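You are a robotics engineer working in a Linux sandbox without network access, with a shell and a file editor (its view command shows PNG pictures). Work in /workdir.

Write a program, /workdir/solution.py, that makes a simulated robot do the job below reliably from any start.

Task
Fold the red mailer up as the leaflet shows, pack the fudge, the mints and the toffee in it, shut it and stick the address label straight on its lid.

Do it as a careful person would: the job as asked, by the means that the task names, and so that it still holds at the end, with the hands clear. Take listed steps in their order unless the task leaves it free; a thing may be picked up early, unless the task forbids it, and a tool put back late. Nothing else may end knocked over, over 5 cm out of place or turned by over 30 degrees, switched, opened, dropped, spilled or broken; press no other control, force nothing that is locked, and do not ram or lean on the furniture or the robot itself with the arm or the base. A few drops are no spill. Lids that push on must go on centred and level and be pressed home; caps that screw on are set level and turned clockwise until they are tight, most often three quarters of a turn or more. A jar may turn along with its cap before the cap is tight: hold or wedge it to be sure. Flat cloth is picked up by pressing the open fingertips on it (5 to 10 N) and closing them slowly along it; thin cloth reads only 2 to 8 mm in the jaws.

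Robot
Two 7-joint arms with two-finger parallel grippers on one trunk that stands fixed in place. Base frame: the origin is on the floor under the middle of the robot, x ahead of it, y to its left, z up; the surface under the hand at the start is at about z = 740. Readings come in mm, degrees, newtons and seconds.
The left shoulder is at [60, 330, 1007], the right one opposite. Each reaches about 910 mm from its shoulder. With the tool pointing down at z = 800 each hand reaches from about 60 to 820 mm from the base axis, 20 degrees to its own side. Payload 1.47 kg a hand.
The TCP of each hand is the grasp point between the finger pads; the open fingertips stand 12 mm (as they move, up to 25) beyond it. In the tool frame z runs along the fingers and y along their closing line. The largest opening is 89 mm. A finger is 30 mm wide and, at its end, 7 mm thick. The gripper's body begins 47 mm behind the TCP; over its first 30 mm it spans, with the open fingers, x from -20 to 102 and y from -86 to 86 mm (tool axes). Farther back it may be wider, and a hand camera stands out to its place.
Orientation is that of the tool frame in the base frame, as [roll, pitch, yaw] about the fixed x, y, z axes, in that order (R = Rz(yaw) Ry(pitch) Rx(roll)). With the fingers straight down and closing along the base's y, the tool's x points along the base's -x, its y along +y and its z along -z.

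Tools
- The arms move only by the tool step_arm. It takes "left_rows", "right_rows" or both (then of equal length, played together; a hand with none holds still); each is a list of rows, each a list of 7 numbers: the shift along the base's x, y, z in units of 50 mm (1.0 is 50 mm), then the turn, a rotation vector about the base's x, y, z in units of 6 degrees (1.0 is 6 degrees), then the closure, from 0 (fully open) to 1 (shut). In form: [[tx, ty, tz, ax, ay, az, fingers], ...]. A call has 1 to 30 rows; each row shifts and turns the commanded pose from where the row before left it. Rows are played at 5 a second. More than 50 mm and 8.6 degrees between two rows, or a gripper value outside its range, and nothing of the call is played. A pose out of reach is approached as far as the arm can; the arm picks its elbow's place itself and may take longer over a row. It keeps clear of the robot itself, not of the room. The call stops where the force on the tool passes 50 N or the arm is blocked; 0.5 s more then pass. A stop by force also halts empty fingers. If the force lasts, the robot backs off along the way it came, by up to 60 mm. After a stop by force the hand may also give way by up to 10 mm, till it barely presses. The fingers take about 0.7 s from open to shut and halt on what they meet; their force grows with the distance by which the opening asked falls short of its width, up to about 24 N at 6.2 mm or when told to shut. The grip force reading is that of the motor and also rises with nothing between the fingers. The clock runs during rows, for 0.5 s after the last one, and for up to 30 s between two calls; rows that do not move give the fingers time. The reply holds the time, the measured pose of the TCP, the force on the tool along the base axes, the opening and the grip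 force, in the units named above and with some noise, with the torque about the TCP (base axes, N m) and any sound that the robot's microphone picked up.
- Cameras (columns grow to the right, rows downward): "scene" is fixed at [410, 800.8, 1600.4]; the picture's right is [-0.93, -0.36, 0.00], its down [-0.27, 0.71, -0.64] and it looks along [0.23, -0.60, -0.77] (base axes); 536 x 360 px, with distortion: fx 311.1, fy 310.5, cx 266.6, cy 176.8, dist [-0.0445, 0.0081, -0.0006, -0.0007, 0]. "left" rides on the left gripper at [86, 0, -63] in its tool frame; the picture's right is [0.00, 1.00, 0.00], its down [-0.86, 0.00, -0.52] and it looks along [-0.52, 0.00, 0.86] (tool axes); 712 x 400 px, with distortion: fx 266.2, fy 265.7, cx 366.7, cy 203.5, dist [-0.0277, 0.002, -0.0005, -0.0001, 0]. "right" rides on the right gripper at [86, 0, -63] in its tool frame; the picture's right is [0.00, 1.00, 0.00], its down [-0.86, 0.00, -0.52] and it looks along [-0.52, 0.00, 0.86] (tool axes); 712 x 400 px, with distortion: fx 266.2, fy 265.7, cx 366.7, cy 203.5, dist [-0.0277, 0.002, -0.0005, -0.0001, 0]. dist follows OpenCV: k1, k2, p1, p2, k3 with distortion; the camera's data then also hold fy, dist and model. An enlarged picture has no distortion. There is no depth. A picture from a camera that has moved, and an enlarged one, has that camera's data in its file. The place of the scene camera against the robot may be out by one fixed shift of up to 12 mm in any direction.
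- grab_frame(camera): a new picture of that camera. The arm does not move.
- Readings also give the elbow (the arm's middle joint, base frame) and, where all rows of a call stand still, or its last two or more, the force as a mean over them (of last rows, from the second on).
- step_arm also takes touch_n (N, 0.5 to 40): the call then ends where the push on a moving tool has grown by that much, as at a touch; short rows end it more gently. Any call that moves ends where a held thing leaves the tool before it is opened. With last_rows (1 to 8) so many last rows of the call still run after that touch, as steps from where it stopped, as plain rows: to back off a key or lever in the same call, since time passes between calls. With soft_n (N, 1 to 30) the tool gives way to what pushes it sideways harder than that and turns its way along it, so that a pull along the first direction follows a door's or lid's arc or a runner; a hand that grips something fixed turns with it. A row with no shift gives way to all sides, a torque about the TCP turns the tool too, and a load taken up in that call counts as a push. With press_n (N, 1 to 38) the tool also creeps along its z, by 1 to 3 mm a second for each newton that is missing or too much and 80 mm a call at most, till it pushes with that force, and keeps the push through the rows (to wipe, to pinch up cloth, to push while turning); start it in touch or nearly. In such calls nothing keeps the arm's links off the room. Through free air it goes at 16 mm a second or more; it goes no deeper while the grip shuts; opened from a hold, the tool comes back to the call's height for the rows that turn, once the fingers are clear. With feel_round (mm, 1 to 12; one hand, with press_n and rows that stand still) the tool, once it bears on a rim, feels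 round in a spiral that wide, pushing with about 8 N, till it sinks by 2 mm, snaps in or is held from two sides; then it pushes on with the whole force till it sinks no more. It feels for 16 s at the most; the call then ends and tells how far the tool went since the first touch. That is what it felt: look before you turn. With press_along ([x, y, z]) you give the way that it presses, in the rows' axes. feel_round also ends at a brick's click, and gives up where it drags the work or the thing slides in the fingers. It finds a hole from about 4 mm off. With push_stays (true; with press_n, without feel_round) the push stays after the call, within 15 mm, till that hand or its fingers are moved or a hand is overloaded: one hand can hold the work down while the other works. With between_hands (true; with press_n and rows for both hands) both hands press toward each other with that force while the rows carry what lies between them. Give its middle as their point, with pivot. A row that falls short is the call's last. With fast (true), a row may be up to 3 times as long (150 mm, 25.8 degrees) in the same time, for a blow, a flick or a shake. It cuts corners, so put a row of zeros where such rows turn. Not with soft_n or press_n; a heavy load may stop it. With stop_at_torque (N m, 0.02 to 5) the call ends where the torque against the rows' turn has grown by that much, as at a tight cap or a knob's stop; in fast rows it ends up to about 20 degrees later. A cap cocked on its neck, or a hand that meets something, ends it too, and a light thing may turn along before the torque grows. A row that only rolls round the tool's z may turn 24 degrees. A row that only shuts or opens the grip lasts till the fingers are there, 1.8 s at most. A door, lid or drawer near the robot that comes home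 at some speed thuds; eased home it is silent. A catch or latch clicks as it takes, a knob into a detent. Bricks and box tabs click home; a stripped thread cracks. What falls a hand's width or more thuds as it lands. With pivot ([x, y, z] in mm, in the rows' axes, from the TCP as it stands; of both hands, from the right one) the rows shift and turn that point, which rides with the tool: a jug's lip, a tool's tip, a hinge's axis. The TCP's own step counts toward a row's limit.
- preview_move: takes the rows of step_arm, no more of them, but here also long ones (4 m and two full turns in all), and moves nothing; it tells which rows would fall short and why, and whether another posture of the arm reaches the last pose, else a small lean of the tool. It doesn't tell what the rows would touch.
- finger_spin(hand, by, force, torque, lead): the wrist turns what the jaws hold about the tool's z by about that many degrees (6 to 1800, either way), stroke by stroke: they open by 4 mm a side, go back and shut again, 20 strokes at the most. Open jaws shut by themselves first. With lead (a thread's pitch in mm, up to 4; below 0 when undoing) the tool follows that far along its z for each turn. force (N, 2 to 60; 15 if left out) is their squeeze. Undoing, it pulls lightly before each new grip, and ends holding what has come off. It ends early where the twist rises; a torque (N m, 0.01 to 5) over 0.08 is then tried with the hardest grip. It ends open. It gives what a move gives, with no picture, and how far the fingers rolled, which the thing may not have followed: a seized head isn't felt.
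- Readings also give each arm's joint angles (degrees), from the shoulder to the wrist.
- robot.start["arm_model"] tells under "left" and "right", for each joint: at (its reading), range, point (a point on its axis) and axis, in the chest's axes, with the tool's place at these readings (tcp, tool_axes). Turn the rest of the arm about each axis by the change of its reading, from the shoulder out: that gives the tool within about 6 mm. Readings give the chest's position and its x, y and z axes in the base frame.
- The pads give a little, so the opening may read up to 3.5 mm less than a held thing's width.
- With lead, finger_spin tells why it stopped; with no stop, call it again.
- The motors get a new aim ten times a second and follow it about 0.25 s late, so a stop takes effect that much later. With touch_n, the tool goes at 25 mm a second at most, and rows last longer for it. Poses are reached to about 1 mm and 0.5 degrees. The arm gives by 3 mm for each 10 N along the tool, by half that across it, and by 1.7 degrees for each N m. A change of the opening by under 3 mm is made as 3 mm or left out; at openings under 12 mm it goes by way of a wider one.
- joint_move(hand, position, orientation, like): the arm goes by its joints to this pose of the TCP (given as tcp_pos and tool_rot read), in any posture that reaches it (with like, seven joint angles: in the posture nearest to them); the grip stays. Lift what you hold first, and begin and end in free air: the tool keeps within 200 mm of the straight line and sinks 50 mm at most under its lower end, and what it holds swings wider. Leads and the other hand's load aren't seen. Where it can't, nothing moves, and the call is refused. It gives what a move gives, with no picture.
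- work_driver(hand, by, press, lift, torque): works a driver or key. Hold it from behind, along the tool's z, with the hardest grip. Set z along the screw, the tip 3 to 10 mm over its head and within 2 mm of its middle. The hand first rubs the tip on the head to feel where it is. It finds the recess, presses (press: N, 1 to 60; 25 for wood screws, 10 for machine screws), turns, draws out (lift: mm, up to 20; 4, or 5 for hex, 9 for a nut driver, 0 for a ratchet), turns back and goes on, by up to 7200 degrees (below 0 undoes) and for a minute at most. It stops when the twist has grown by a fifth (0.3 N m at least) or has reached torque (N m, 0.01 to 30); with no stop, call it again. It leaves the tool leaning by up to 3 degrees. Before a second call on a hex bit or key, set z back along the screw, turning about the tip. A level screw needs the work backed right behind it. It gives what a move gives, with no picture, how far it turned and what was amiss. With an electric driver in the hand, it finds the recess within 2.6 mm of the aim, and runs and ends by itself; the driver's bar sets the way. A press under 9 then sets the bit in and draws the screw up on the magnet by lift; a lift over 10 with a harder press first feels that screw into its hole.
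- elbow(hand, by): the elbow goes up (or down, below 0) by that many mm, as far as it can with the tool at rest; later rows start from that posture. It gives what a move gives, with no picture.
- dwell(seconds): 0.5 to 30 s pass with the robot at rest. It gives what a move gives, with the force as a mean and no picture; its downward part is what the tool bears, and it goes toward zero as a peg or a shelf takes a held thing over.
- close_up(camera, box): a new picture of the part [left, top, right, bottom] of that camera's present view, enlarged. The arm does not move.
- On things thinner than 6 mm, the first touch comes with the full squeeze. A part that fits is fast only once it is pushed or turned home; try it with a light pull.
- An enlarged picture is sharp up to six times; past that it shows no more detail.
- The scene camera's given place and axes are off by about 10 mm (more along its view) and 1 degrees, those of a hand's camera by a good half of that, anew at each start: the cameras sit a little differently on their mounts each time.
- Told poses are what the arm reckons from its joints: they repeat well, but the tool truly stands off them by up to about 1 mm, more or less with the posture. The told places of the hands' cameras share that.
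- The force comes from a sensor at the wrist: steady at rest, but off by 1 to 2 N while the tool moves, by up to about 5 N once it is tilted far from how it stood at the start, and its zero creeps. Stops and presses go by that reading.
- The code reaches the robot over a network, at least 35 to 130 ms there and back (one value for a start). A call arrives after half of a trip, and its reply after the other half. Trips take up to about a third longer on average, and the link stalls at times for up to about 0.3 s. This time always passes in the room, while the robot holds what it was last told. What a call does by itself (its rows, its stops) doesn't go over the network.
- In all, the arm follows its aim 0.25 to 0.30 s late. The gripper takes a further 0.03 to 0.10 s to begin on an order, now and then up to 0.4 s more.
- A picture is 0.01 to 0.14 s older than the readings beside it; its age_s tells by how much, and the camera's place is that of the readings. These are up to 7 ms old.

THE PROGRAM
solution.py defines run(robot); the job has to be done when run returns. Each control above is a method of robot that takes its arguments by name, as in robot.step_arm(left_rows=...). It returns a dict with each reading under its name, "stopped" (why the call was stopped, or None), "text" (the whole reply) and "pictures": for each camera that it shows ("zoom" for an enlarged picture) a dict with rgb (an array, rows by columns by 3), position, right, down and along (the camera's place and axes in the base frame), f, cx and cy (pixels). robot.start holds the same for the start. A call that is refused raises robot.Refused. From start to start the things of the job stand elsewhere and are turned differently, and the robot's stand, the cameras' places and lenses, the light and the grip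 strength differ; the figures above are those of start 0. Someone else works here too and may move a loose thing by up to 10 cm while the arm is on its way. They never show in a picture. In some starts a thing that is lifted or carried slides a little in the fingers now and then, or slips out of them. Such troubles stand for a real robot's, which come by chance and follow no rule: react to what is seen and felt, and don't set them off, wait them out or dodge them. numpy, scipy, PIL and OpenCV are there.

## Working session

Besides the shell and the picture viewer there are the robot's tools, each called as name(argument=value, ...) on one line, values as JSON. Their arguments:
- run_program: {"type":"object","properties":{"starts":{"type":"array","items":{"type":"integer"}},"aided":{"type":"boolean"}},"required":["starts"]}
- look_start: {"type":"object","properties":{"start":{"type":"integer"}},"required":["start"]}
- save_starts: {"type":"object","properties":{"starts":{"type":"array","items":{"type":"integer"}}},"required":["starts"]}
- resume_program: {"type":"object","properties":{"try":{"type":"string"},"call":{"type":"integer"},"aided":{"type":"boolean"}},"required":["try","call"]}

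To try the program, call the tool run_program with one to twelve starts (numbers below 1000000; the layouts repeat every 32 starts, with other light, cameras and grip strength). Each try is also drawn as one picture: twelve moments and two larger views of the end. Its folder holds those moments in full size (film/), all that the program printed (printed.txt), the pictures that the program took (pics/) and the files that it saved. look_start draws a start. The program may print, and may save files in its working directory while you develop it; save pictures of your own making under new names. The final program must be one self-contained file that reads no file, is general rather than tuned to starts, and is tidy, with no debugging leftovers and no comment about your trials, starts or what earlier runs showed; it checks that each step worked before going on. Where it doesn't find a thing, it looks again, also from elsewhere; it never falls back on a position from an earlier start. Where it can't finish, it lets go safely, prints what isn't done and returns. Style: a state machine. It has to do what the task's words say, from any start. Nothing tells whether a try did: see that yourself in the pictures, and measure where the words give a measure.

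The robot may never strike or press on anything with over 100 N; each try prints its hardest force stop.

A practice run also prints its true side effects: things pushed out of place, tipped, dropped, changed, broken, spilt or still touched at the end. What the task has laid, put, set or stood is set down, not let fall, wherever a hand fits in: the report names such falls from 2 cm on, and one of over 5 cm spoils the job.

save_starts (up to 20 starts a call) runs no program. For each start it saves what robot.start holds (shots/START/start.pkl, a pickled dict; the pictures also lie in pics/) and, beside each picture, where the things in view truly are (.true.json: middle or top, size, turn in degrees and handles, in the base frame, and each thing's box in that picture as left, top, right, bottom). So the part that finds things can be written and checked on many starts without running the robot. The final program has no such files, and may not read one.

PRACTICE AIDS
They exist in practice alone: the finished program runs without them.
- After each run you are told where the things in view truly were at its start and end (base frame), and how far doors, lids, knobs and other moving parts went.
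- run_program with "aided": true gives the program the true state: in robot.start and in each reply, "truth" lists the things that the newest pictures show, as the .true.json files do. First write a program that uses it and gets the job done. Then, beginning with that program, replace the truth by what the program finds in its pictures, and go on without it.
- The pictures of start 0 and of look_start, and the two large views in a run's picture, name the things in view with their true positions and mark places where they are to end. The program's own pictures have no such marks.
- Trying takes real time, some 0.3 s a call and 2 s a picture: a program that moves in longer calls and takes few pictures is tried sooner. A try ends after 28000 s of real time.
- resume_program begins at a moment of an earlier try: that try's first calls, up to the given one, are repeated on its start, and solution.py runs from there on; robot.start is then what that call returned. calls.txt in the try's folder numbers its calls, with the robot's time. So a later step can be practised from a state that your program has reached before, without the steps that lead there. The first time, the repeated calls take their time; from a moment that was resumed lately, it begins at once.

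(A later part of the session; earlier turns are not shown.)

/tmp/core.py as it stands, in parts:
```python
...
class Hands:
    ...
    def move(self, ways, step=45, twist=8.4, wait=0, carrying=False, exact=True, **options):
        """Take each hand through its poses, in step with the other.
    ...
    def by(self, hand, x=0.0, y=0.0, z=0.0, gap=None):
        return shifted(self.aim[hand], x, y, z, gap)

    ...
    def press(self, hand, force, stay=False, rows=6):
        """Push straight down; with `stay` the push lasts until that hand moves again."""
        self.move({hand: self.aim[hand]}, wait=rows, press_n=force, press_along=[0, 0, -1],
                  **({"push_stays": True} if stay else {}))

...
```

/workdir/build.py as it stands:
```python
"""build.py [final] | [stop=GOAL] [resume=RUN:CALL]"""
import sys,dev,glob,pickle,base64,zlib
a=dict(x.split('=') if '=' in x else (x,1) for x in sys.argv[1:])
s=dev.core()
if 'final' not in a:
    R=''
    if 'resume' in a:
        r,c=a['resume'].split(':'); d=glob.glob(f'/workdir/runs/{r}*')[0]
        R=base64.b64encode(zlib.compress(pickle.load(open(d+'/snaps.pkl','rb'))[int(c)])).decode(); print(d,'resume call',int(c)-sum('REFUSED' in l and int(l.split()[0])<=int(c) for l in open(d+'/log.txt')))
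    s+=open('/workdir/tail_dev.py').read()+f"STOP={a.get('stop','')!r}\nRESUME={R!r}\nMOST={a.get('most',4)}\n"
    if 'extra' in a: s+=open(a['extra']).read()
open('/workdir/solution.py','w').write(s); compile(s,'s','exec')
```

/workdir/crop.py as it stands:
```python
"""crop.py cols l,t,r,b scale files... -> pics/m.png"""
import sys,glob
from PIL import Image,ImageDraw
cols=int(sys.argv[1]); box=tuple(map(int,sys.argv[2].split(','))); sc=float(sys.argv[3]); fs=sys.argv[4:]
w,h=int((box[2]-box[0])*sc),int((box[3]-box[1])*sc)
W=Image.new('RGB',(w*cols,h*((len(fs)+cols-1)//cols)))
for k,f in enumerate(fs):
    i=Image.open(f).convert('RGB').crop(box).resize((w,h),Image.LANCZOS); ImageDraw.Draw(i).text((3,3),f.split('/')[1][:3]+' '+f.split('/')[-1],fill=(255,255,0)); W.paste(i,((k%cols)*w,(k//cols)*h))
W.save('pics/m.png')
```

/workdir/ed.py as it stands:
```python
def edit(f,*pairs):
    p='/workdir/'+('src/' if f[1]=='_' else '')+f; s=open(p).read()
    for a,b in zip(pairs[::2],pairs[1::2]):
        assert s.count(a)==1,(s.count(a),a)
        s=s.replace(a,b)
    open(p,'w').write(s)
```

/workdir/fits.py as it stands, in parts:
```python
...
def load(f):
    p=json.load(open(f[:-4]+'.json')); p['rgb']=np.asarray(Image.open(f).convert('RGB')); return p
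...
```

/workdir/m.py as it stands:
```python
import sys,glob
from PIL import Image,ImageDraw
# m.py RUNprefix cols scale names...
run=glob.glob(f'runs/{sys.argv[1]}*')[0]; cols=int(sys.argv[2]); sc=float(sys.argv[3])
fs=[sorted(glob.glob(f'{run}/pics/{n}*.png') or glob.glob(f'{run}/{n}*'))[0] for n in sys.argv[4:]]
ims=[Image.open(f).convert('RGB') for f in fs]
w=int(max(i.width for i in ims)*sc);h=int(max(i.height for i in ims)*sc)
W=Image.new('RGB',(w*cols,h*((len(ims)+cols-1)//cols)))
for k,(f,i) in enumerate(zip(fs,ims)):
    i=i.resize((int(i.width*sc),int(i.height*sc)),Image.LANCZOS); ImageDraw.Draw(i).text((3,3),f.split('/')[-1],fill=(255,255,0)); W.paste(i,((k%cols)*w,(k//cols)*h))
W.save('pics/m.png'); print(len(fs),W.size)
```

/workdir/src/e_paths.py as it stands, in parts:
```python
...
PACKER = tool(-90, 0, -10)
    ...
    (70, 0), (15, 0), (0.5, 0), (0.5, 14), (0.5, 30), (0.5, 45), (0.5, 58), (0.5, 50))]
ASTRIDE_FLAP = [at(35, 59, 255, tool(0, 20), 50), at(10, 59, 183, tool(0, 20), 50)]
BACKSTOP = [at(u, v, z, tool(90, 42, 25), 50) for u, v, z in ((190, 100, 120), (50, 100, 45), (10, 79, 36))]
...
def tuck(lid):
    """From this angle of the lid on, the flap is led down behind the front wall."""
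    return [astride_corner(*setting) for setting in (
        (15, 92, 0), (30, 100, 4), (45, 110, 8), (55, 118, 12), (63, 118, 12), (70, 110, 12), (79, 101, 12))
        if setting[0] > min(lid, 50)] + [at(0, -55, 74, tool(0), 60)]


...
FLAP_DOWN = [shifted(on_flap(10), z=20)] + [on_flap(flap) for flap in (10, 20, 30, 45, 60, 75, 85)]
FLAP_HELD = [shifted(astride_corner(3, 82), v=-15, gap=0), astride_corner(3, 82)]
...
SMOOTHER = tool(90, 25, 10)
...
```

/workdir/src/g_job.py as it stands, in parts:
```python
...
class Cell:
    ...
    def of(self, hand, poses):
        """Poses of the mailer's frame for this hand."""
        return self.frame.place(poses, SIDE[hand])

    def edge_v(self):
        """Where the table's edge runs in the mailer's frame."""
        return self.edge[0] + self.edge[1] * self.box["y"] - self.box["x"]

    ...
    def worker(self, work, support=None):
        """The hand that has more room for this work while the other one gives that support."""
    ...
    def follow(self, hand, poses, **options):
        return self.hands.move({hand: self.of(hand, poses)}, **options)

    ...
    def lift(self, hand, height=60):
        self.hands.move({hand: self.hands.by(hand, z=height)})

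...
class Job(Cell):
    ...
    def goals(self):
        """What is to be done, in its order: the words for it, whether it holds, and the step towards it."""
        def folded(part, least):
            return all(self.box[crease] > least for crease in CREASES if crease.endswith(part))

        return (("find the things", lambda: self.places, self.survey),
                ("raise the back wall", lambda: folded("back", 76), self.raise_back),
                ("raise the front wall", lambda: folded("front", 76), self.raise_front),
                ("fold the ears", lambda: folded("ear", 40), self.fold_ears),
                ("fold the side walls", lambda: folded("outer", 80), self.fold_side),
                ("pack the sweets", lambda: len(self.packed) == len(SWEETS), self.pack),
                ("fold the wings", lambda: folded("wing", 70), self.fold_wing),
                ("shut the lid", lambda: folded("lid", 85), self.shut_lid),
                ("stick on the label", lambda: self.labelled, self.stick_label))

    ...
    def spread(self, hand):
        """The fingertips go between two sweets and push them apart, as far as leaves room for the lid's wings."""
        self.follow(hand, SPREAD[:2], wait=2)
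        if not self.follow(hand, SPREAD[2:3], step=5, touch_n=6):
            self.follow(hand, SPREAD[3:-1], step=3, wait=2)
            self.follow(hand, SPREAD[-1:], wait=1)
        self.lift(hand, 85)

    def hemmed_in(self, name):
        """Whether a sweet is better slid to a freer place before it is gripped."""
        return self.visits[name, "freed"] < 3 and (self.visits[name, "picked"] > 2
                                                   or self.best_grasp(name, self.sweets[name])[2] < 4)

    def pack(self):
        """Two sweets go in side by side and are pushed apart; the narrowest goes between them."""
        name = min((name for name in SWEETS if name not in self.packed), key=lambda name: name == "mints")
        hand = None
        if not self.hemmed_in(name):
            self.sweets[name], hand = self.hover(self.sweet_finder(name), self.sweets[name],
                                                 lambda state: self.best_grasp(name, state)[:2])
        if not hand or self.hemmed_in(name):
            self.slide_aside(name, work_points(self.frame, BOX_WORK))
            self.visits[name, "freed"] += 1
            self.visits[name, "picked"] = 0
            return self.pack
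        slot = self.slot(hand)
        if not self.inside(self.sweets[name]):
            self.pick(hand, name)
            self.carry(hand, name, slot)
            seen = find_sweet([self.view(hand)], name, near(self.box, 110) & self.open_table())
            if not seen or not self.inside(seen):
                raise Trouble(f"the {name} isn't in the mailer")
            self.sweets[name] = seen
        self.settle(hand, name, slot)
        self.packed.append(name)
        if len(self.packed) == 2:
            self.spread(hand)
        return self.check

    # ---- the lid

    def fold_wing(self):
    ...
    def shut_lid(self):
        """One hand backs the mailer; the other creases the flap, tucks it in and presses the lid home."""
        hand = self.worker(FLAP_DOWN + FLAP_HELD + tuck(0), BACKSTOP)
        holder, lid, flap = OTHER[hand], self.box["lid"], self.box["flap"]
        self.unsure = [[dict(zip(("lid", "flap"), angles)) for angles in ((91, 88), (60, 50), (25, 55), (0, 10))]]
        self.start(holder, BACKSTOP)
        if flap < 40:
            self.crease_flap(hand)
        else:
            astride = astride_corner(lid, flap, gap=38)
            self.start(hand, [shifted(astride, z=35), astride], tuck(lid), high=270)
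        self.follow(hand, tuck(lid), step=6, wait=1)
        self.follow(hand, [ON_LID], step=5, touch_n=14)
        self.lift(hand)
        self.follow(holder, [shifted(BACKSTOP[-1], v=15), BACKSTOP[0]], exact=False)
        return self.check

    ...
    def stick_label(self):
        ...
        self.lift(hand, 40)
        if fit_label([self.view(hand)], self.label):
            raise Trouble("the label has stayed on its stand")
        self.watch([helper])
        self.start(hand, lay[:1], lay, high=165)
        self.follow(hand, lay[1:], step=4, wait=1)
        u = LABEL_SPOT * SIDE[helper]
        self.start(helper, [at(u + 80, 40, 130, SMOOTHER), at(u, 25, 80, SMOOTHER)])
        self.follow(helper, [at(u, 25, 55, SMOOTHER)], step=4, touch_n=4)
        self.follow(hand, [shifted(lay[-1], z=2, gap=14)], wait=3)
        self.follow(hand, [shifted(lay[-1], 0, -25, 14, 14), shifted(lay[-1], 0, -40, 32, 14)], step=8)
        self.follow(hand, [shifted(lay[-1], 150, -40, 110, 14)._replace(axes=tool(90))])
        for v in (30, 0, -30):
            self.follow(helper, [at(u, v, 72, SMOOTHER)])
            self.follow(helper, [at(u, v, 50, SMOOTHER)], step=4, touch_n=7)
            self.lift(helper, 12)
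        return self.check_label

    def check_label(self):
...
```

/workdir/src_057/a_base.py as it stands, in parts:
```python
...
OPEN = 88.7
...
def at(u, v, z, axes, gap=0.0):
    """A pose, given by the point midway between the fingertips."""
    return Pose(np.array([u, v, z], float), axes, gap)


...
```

View /workdir/pics/m.png

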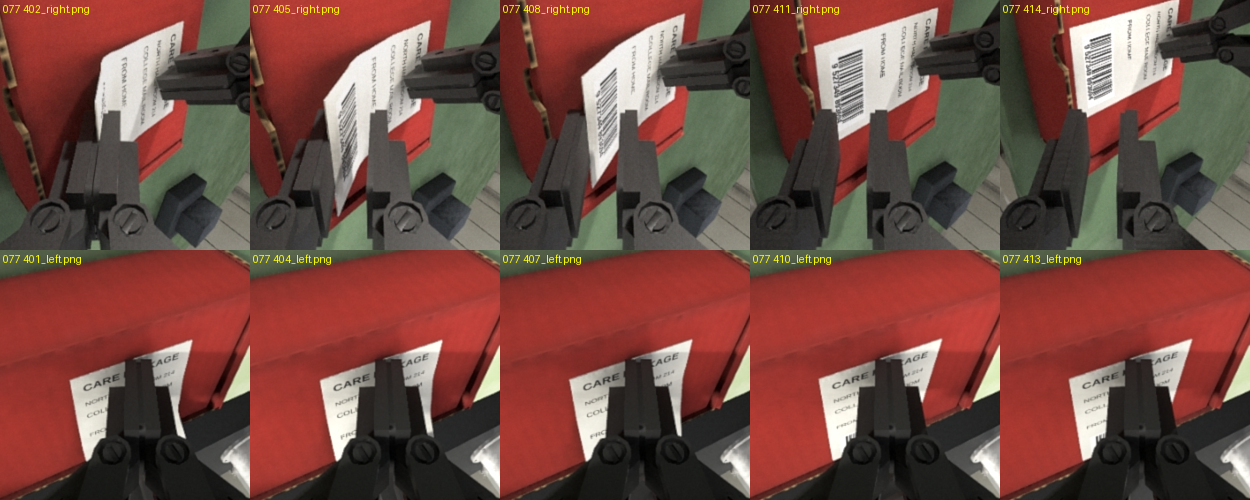

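```bash
cd /workdir && cat > solution.py <<'E'
def run(robot):
    r=robot.start
    t=[t for c in ("left","right") for t in robot.grab_frame(camera=c).get("truth",[]) if t["name"]=="address label"]
    print(r["clock"], "R",r["right_tcp_pos"], r["right_finger_gap"], r["right_force"], "L", r["left_tcp_pos"], r["left_force"], t[:1])
E
```

```text
(no output)
```

resume_program(try="074_start195", call=348, aided=true)

```text
start 195: the program ran to its end; ended at 786 s after 2 calls; force stops 0; side effects: care label is still touched; picture: runs/078_start195/film.png
truly, at the start (base frame, mm): red mailer middle [542.0, 93.0, 741.0], turned -84.0 degrees; fudge middle [764.0, 316.0, 749.0], turned 36.0 degrees; red mailer inside top [546.0, 93.0, 743.0], turned -84.0 degrees; mints middle [511.0, 415.0, 749.0], turned 114.0 degrees; toffee middle [857.0, -85.0, 749.0], turned -29.0 degrees; address label middle [682.0, -317.0, 810.0], turned -108.0 degrees; red mailer left inner wall middle [522.0, 289.0, 741.0], turned to 0.0 degrees (shut 90.0, open 0.0); red mailer left front ear middle [443.0, 210.0, 741.0], turned to -0.0 degrees (shut 90.0, open 0.0); red mailer left wall top middle [525.0, 257.0, 741.0], turned to 0.0 degrees (shut 90.0, open 0.0); red mailer left outer wall middle [528.0, 225.0, 741.0], turned to -0.0 degrees (shut 90.0, open 0.0); red mailer left back ear middle [615.0, 227.0, 741.0], turned to 0.0 degrees (shut 90.0, open 0.0); red mailer right front ear middle [468.0, -41.0, 741.0], turned to -0.0 degrees (shut 90.0, open 0.0); red mailer right inner wall middle [561.0, -103.0, 741.0], turned to 0.0 degrees (shut 90.0, open 0.0); red mailer right wall top middle [558.0, -71.0, 741.0], turned to 0.0 degrees (shut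 90.0, open 0.0); red mailer front wall middle [454.0, 84.0, 741.0], turned to 0.0 degrees (shut 90.0, open 0.0); red mailer right outer wall middle [555.0, -39.0, 741.0], turned to -0.0 degrees (shut 90.0, open 0.0)
truly, at the end (base frame, mm): red mailer middle [513.0, 37.0, 741.0], turned -88.0 degrees; address label middle [461.0, 14.0, 826.0], turned -89.0 degrees; red mailer lid middle [513.0, 37.0, 797.0], turned to 91.1 degrees (shut 90.0, open 0.0); red mailer back wall middle [571.0, 38.0, 771.0], turned to 91.1 degrees (shut 90.0, open 0.0); red mailer right wall top middle [516.0, -64.0, 799.0], turned to 92.0 degrees (shut 90.0, open 0.0); red mailer front wall middle [453.0, 35.0, 770.0], turned to 89.2 degrees (shut 90.0, open 0.0); red mailer right lid wing middle [515.0, -55.0, 776.0], turned to 90.0 degrees (shut 90.0, open 0.0); red mailer tuck flap middle [456.0, 35.0, 769.0], turned to 88.4 degrees (shut 90.0, open 0.0); red mailer right inner wall middle [515.0, -60.0, 771.0], turned to 87.3 degrees (shut 90.0, open 0.0); red mailer right outer wall middle [516.0, -67.0, 771.0], turned to 89.5 degrees (shut 90.0, open 0.0); red mailer left wall top middle [510.0, 137.0, 800.0], turned to 86.9 degrees (shut 90.0, open 0.0); red mailer left lid wing middle [510.0, 129.0, 776.0], turned to 89.8 degrees (shut 90.0, open 0.0); red mailer left inner wall middle [510.0, 133.0, 771.0], turned to 92.3 degrees (shut 90.0, open 0.0); red mailer left back ear middle [542.0, 138.0, 769.0], turned to 89.5 degrees (shut 90.0, open 0.0); red mailer left outer wall middle [510.0, 140.0, 771.0], turned to 89.5 degrees (shut 90.0, open 0.0); label stand middle [690.0, -320.0, 775.0], turned -108.0 degrees
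truly, parts that move: red mailer left inner wall turns from 90 (shut) to 0 (open) degrees: 0 at the start, 0 to 92.3 on the way, 92.3 at the end; red mailer left front ear turns from 90 (shut) to 0 (open) degrees: -0 at the start, -0 to -0 on the way, -0 at the end; red mailer left wall top turns from 90 (shut) to 0 (open) degrees: 0 at the start, 0 to 86.9 on the way, 86.9 at the end; red mailer left outer wall turns from 90 (shut) to 0 (open) degrees: -0 at the start, -0 to 89.5 on the way, 89.5 at the end; red mailer left back ear turns from 90 (shut) to 0 (open) degrees: 0 at the start, 0 to 89.5 on the way, 89.5 at the end; red mailer right front ear turns from 90 (shut) to 0 (open) degrees: -0 at the start, -0 to -0 on the way, -0 at the end; red mailer right inner wall turns from 90 (shut) to 0 (open) degrees: 0 at the start, 0 to 87.3 on the way, 87.3 at the end; red mailer right wall top turns from 90 (shut) to 0 (open) degrees: 0 at the start, 0 to 92 on the way, 92 at the end
785.5 R [424.6, 13.2, 862.6] 14.0 [0.3, 0.7, -1.6] L [542.3, 26.3, 826.3] [0.5, -0.9, 0.8] [{'name': 'address label', 'centre': [461.0, 14.0, 826.0], 'size': [64.0, 92.0, 0.0], 'yaw': -89.0, 'tilt': 37, 'foot_top_z': [798.0, 854.0]}]
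```

```bash
cd /workdir && python3 m.py 074_start209 2 0.8 385_left 386_right 409_left 410_right; awk '$1>=335 && $1<=362' runs/074_start209/calls.txt | tr '\n' ';'; grep -n "shut_lid" runs/067_start49/log.txt | cut -c1-150 | sed 's/shut_lid/SL/'
```

```text
4 (1138, 640)
335 760.7 s step_arm;336 760.8 s grab_frame;337 760.9 s grab_frame;338 765.7 s step_arm;339 767.5 s step_arm;340 769.7 s step_arm;341 773.4 s step_arm;342 775.0 s step_arm;343 778.0 s step_arm;344 779.4 s step_arm;345 780.4 s step_arm;346 784.0 s step_arm;347 788.6 s step_arm;348 793.0 s step_arm;349 799.6 s step_arm;350 801.5 s step_arm;351 802.9 s step_arm;352 804.2 s step_arm;353 805.2 s step_arm;354 806.4 s step_arm;355 807.2 s step_arm;356 809.8 s step_arm;357 813.6 s step_arm;358 813.7 s grab_frame;359 813.8 s grab_frame;360 819.2 s step_arm;361 821.7 s step_arm;362 824.8 s step_arm;358:358 809s step_ SL:1709 start:1232 bring:327 |r [190. 100. 120.] F[-1. -0. -1.] g49.7
359:359 810s step_ SL:1709 start:1234 |r [11. 80. 36.] F[-1. -1. -1.] g49.7
360:360 813s step_ SL:1711 crease_flap:1723 grip:1268 start:1232 bring:327 |l [-35.  59. 255.] F[ 0. -0.  1.] g50.0
361:361 816s step_ SL:1711 crease_flap:1723 grip:1269 |l [-11.  59. 183.] F[ 1. -0.  0.] g50.0
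362:362 818s step_ SL:1711 crease_flap:1723 grip:1271 |l [-11.  59. 182.] F[ 0. -1.  3.] g2.9
363:363 822s step_ SL:1711 crease_flap:1724 |l [-10.  56. 183.] F[ 0. -1.  0.] g2.9
364:364 824s step_ SL:1711 crease_flap:1725 jaws:298 |l [-10.  56. 182.] F[ 0. -0.  0.] g40.0
365:365 825s step_ SL:1711 crease_flap:1726 |l [-31.  38. 243.] F[ 0. -1.  0.] g40.0
366:366 827s step_ SL:1711 crease_flap:1727 start:1232 bring:323 |l [-173.  -49.  320.] F[ 1. -0.  0.] g40.0
367:367 830s joint SL:1711 crease_flap:1727 start:1232 bring:324 repose:334 |l [-173.  -50.  320.] F[ 0. -1.  0.] g40.0
368:368 832s step_ SL:1711 crease_flap:1727 start:1232 bring:327 |l [  0.  55. 244.] F[ 0. -1.  0.] g0.0
369:369 837s step_ SL:1711 crease_flap:1728 |l [ -1.  13. 181.] F[-1. -2.  4.] g0.0
370:370 841s step_ SL:1711 crease_flap:1729 |l [ -1.  32. 180.] F[ 1. -1.  4.] g44.8
371:371 848s step_ SL:1715 |l [ -1. -54.  74.] F[ 1. -1.  3.] g60.8
372:372 849s step_ SL:1716 |l [ -1. -51.  56.] F[-1.  1.  8.] g61.9
373:373 850s step_ SL:1717 lift:1237 |l [ -1. -55. 112.] F[ 0. -1.  1.] g60.5
374:374 852s step_ SL:1718 |r [190. 100. 120.] F[-1. -1. -1.] g49.7
```

View /workdir/pics/m.png

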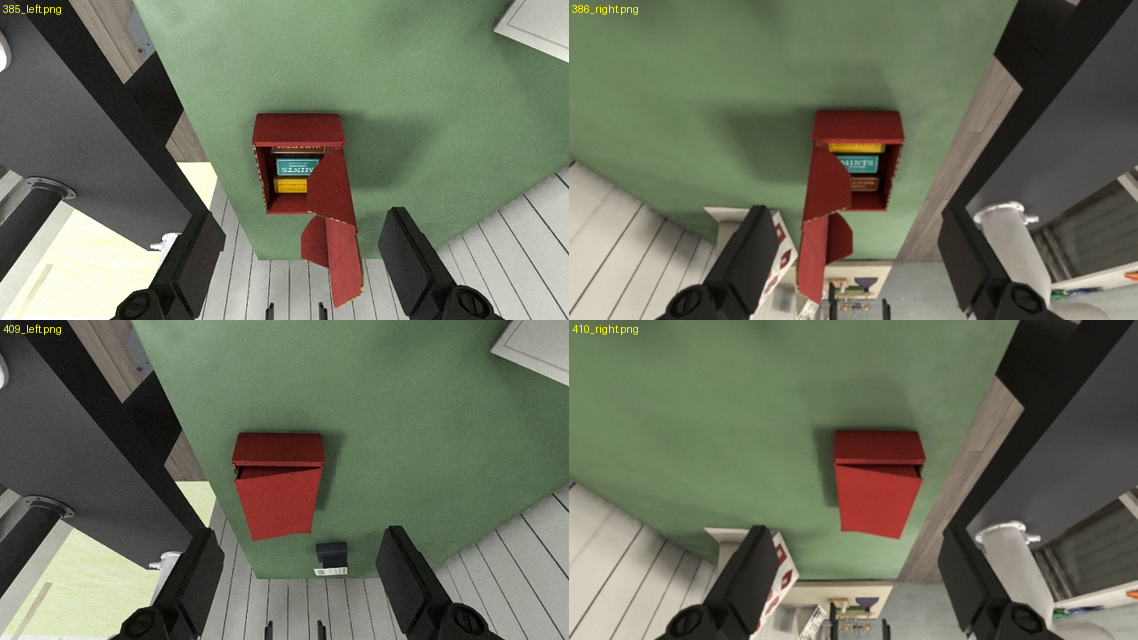

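```bash
cd /workdir && P=runs/074_start209/pics; python3 crop.py 4 250,110,490,350 1.33 $P/349_left.png $P/350_right.png $P/409_left.png $P/410_right.png $P/424_left.png $P/425_right.png $P/438_left.png $P/439_right.png $P/450_left.png $P/451_right.png $P/465_left.png $P/466_right.png;  awk '$1>=360 && $1<=425' runs/074_start209/calls.txt | awk '{printf "%s %s %s;",$1,$2,substr($4,1,1)}'
```

```text
360 819.2 s;361 821.7 s;362 824.8 s;363 825.5 s;364 829.4 s;365 831.1 s;366 832.4 s;367 833.9 s;368 835.2 s;369 836.1 s;370 836.9 s;371 838.8 s;372 842.6 s;373 842.7 g;374 842.8 g;375 848.1 s;376 849.9 s;377 852.9 s;378 853.7 s;379 857.5 s;380 859.5 s;381 860.5 s;382 861.5 s;383 862.3 s;384 864.1 s;385 867.9 s;386 868.1 g;387 868.2 g;388 873.3 s;389 875.1 s;390 878.2 s;391 879.0 s;392 882.8 s;393 884.9 s;394 886.0 s;395 887.0 s;396 888.8 s;397 892.5 s;398 892.5 g;399 892.6 g;400 898.9 s;401 900.7 s;402 902.6 s;403 904.0 j;404 907.6 s;405 908.4 s;406 912.2 s;407 914.3 s;408 915.2 s;409 916.0 s;410 917.8 s;411 921.9 s;412 921.9 g;413 922.0 g;414 927.1 s;415 929.0 s;416 932.1 s;417 932.9 s;418 936.7 s;419 938.8 s;420 939.7 s;421 940.5 s;422 942.3 s;423 945.9 s;424 946.0 g;425 946.1 g;
```

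View /workdir/pics/m.png

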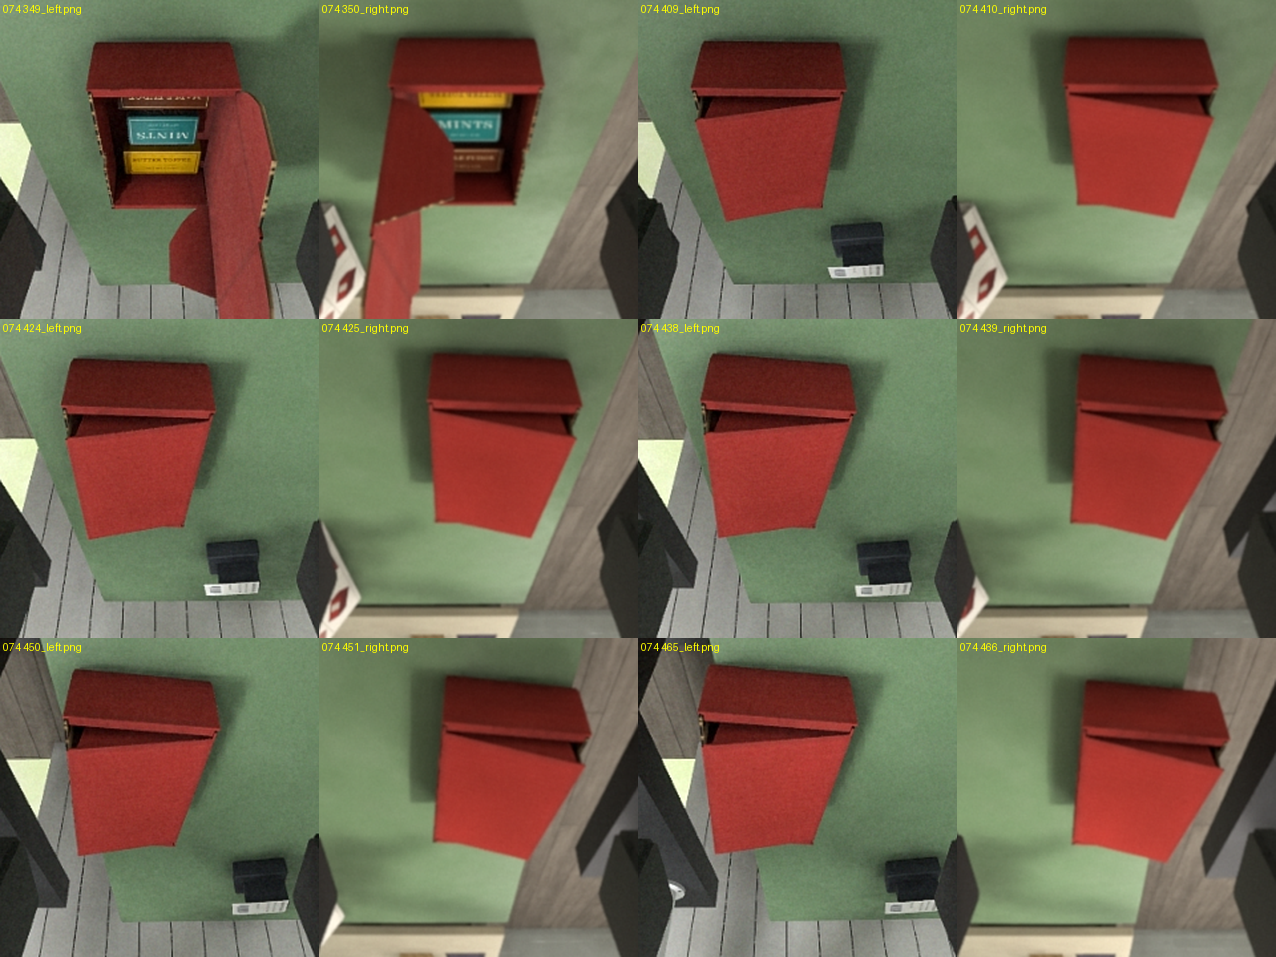

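```bash
cd /workdir && cat > solution.py <<'E'
import numpy as np
def run(robot):
    r=robot.start
    T={}
    for c in ("scene","left","right"):
        for t in robot.grab_frame(camera=c).get("truth",[]): T[t["name"]]=t
    print(r["right_tcp_pos"], r["right_force"], r["left_tcp_pos"], r["left_force"])
    print({k[-14:]:(round(t["now"],1) if "now" in t else (t.get("centre",0),t.get("yaw"))) for k,t in T.items() if "ear" not in k and "label" not in k})
E
```

```text
(no output)
```

resume_program(try="074_start209", call=337, aided=true)

```text
start 209: the program ran to its end; ended at 761 s after 3 calls; force stops 0; side effects: none; picture: runs/079_start209/film.png
truly, at the start (base frame, mm): red mailer middle [414.0, 116.0, 741.0], turned -118.0 degrees; fudge middle [415.0, 533.0, 749.0], turned -53.0 degrees; red mailer inside top [418.0, 114.0, 743.0], turned -118.0 degrees; mints middle [584.0, 361.0, 749.0], turned -72.0 degrees; toffee middle [428.0, -277.0, 749.0], turned -135.0 degrees; address label middle [550.0, -248.0, 810.0], turned -80.0 degrees; red mailer right lid wing middle [517.0, -67.0, 741.0], turned to 0.0 degrees (shut 90.0, open 0.0); red mailer lid middle [569.0, 34.0, 741.0], turned to -0.0 degrees (shut 90.0, open 0.0); red mailer right back ear middle [432.0, -36.0, 741.0], turned to 0.0 degrees (shut 90.0, open 0.0); red mailer tuck flap middle [642.0, -4.0, 741.0], turned to -0.0 degrees (shut 90.0, open 0.0); red mailer left front ear middle [396.0, 268.0, 741.0], turned to -0.0 degrees (shut 90.0, open 0.0); label stand middle [559.0, -246.0, 775.0], turned -80.0 degrees; red mailer back wall middle [492.0, 75.0, 741.0], turned to -0.0 degrees (shut 90.0, open 0.0); red mailer left wall top middle [491.0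, 261.0, 741.0], turned to 0.0 degrees (shut 90.0, open 0.0); red mailer left inner wall middle [506.0, 290.0, 741.0], turned to 0.0 degrees (shut 90.0, open 0.0); red mailer left outer wall middle [476.0, 233.0, 741.0], turned to -0.0 degrees (shut 90.0, open 0.0)
truly, at the end (base frame, mm): red mailer middle [445.0, 89.0, 741.0], turned -91.0 degrees; fudge middle [448.0, 152.0, 752.0], turned 179.0 degrees; red mailer inside top [449.0, 89.0, 743.0], turned -91.0 degrees; mints middle [446.0, 89.0, 752.0], turned 179.0 degrees; toffee middle [445.0, 29.0, 752.0], turned -1.0 degrees; red mailer right lid wing middle [479.0, -3.0, 858.0], turned to 90.1 degrees (shut 90.0, open 0.0); red mailer left lid wing middle [482.0, 179.0, 858.0], turned to 94.4 degrees (shut 90.0, open 0.0); red mailer left wall top middle [446.0, 189.0, 800.0], turned to 90.0 degrees (shut 90.0, open 0.0); red mailer right wall top middle [443.0, -11.0, 799.0], turned to 91.2 degrees (shut 90.0, open 0.0); red mailer tuck flap middle [500.0, 88.0, 940.0], turned to -1.2 degrees (shut 90.0, open 0.0); red mailer left outer wall middle [446.0, 193.0, 771.0], turned to 89.5 degrees (shut 90.0, open 0.0); red mailer right outer wall middle [443.0, -14.0, 771.0], turned to 89.5 degrees (shut 90.0, open 0.0); red mailer left inner wall middle [446.0, 185.0, 771.0], turned to 89.3 degrees (shut 90.0, open 0.0); red mailer right inner wall middle [443.0, -7.0, 771.0], turned to 88.1 degrees (shut 90.0, open 0.0); red mailer left front ear middle [413.0, 190.0, 769.0], turned to 89.5 degrees (shut 90.0, open 0.0); red mailer right front ear middle [410.0, -10.0, 769.0], turned to 89.5 degrees (shut 90.0, open 0.0)
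truly, parts that move: red mailer right lid wing turns from 90 (shut) to 0 (open) degrees: 0 at the start, 0 to 172 on the way, 90.1 at the end; red mailer lid turns from 90 (shut) to 0 (open) degrees: -0 at the start, -0.2 to 10.7 on the way, 1.4 at the end; red mailer right back ear turns from 90 (shut) to 0 (open) degrees: 0 at the start, -35.6 to 169.4 on the way, 89.5 at the end; red mailer tuck flap turns from 90 (shut) to 0 (open) degrees: -0 at the start, -1.3 to 0.6 on the way, -1.2 at the end; red mailer left front ear turns from 90 (shut) to 0 (open) degrees: -0 at the start, -76.5 to 172 on the way, 89.5 at the end; red mailer back wall turns from 90 (shut) to 0 (open) degrees: -0 at the start, -1 to 151.6 on the way, 90.1 at the end; red mailer left wall top turns from 90 (shut) to 0 (open) degrees: 0 at the start, 0 to 90.9 on the way, 90 at the end; red mailer left inner wall turns from 90 (shut) to 0 (open) degrees: 0 at the start, 0 to 101.2 on the way, 89.3 at the end
[442.5, -105.0, 961.8] [0.1, 0.2, 0.6] [442.2, 283.1, 960.5] [-0.3, 0.0, 0.5]
{'red mailer': ([445.0, 89.0, 741.0], -91.0), 'fudge': ([448.0, 152.0, 752.0], 179.0), ' mailer inside': (0, -91.0), 'mints': ([446.0, 89.0, 752.0], 179.0), 'toffee': ([445.0, 29.0, 752.0], -1.0), 'right lid wing': 90.1, ' left lid wing': 94.4, ' left wall top': 90.0, 'right wall top': 91.2, 'iler tuck flap': -1.2, 'eft outer wall': 89.5, 'ght outer wall': 89.5, 'eft inner wall': 89.3, 'ght inner wall': 88.1}
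```

```bash
cd /workdir && sed -n '/^def steps_needed/,/^def /p;/^def work_places/,/^def /p' src/a_base.py src/f_plan.py | head -50; python3 - <<'E'
from ed import edit
edit('e_paths.py','''ASTRIDE_FLAP = [''','''GATHER = [at(0, 3, z, PACKER, OPEN) for z in (90, 32, 12)]
ASTRIDE_FLAP = [''')
edit('g_job.py','''        """The fingertips go between two sweets and push them apart, as far as leaves room for the lid's wings."""
''','''        """The fingertips go between two sweets and push them apart."""
''',
'''    def hemmed_in(self, name):
''','''    def gather(self, hand):
        """The open fingertips press on the outer sweets and draw them in, out of the way of the lid's wings."""
        hands = self.hands
        self.follow(hand, GATHER[:2], wait=2)
        self.follow(hand, GATHER[2:], step=5, touch_n=3)
        hands.press(hand, 8)
        hands.move({hand: hands.by(hand, gap=66)}, step=3, wait=3, press_n=8, press_along=[0, 0, -1])
        self.lift(hand, 85)

    def hemmed_in(self, name):
''',
'''            self.spread(hand)
        return self.check
''','''            self.spread(hand)
        elif len(self.packed) == 3:
            self.gather(hand)
        return self.check
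''',
'''        hand = self.worker(FLAP_DOWN + FLAP_HELD + tuck(0), BACKSTOP)
''','''        if self.edge_v() > -40:
            print("The mailer has come too near the table's edge.")
            return None
        hand = self.worker(FLAP_DOWN + FLAP_HELD + tuck(0), BACKSTOP)
''',
'''        self.follow(helper, [at(u, 25, 55, SMOOTHER)], step=4, touch_n=4)
''','''        self.follow(helper, [at(u, 25, 50, SMOOTHER)], step=4, touch_n=4)
        hands.press(helper, 14, stay=True)
''',
'''            self.follow(helper, [at(u, v, 72, SMOOTHER)])
            self.follow(helper, [at(u, v, 50, SMOOTHER)], step=4, touch_n=7)
            self.lift(helper, 12)
        return self.check_label
''','''            hands.move({helper: [hands.by(helper, z=16), self.of(helper, at(u, v, 72, SMOOTHER))]}, wait=1)
            self.follow(helper, [at(u, v, 50, SMOOTHER)], step=4, touch_n=4)
            hands.press(helper, 14)
        return self.check_label
''')
E
python3 build.py most=12; python3 - <<'E'
import pickle
for r in ('067_start50','067_start49','071_start133'):
    print(r,[(k,len(pickle.loads(v)['job']['packed'])) for k,v in sorted(pickle.load(open(f'/workdir/runs/{r}/snaps.pkl','rb')).items())][8:18])
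E
```

```text
def steps_needed(a, b, step, twist):
    (lean_a, spin_a), (lean_b, spin_b) = lean_and_spin(a.axes), lean_and_spin(b.axes)
    angle = max(np.linalg.norm(turn_vector(b.axes @ a.axes.T)),
                1.1 * math.hypot(np.linalg.norm(lean_b - lean_a), wrap(spin_b - spin_a)))
    length = max(np.linalg.norm(b.tip - a.tip), np.linalg.norm(tcp_of(b) - tcp_of(a)))
    return max(1, math.ceil(max(length / step, angle / twist) - 1e-3))


def between(a, b, count):
def work_places(edge, fixed):
    """Where the walls are raised, with the front wall over the table's edge, and where the rest is done."""
    flat = np.vstack([face.rim[::2] for face in mailer_faces({"x": 0, "y": 0, "yaw": 0})]) - [0, 0, TABLE]
    lateral = np.arange(-110, 111, 10.0)

    def first_cost(frame):
        lid = max(room(work_points(frame, LID_WORK, [hand]), fixed) for hand in HANDS)
        return pinch(room(frame.world(flat), fixed)) + pinch(lid) + (frame.y / 8) ** 2

    first = min((square(edge[0] + edge[1] * y - OVERHANG, y) for y in lateral), key=first_cost)

    def second_cost(frame):
        cramped = pinch(frame.x - abs(frame.y), 415) / 16 + (frame.y / 10) ** 2 + pinch(frame.x - first.x, 12) / 2
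        return pinch(room(work_points(frame, BOX_WORK), fixed)) + cramped + frame.offset(first)[0] / 10

    depths = np.arange(first.x, max(first.x + 13, 480), 12)
    return first, min((square(x, y) for x in depths for y in lateral), key=second_cost)


def drag_route(state, goal, edge, fixed, loose):
067_start50 [(224, 0), (242, 1), (266, 2), (283, 3), (299, 3), (315, 3), (335, 3), (367, 3)]
067_start49 [(224, 0), (241, 1), (266, 1), (290, 2), (307, 3), (323, 3), (341, 3), (357, 3), (377, 3), (411, 3)]
071_start133 [(214, 0), (231, 0), (271, 0), (300, 0), (319, 1), (341, 2), (360, 3), (376, 3), (392, 3), (408, 3)]
```

```bash
cd /workdir && python3 - <<'E'
from ed import edit
edit('g_job.py','''        hands.move({hand: hands.by(hand, gap=66)}, step=3, wait=3, press_n=8, press_along=[0, 0, -1])
''','''        hands.move({hand: [hands.by(hand, gap=gap) for gap in (84, 80, 76, 72, 68)]},
                   wait=3, press_n=8, press_along=[0, 0, -1])
''')
E
python3 build.py most=12; python3 dry.py 3 | tail -2
```

```text
The mailer is packed, shut and labelled.
3 calls 259 clock 700 reposes 22 B 513 40 {'pack:rroom': 3} 12s
```

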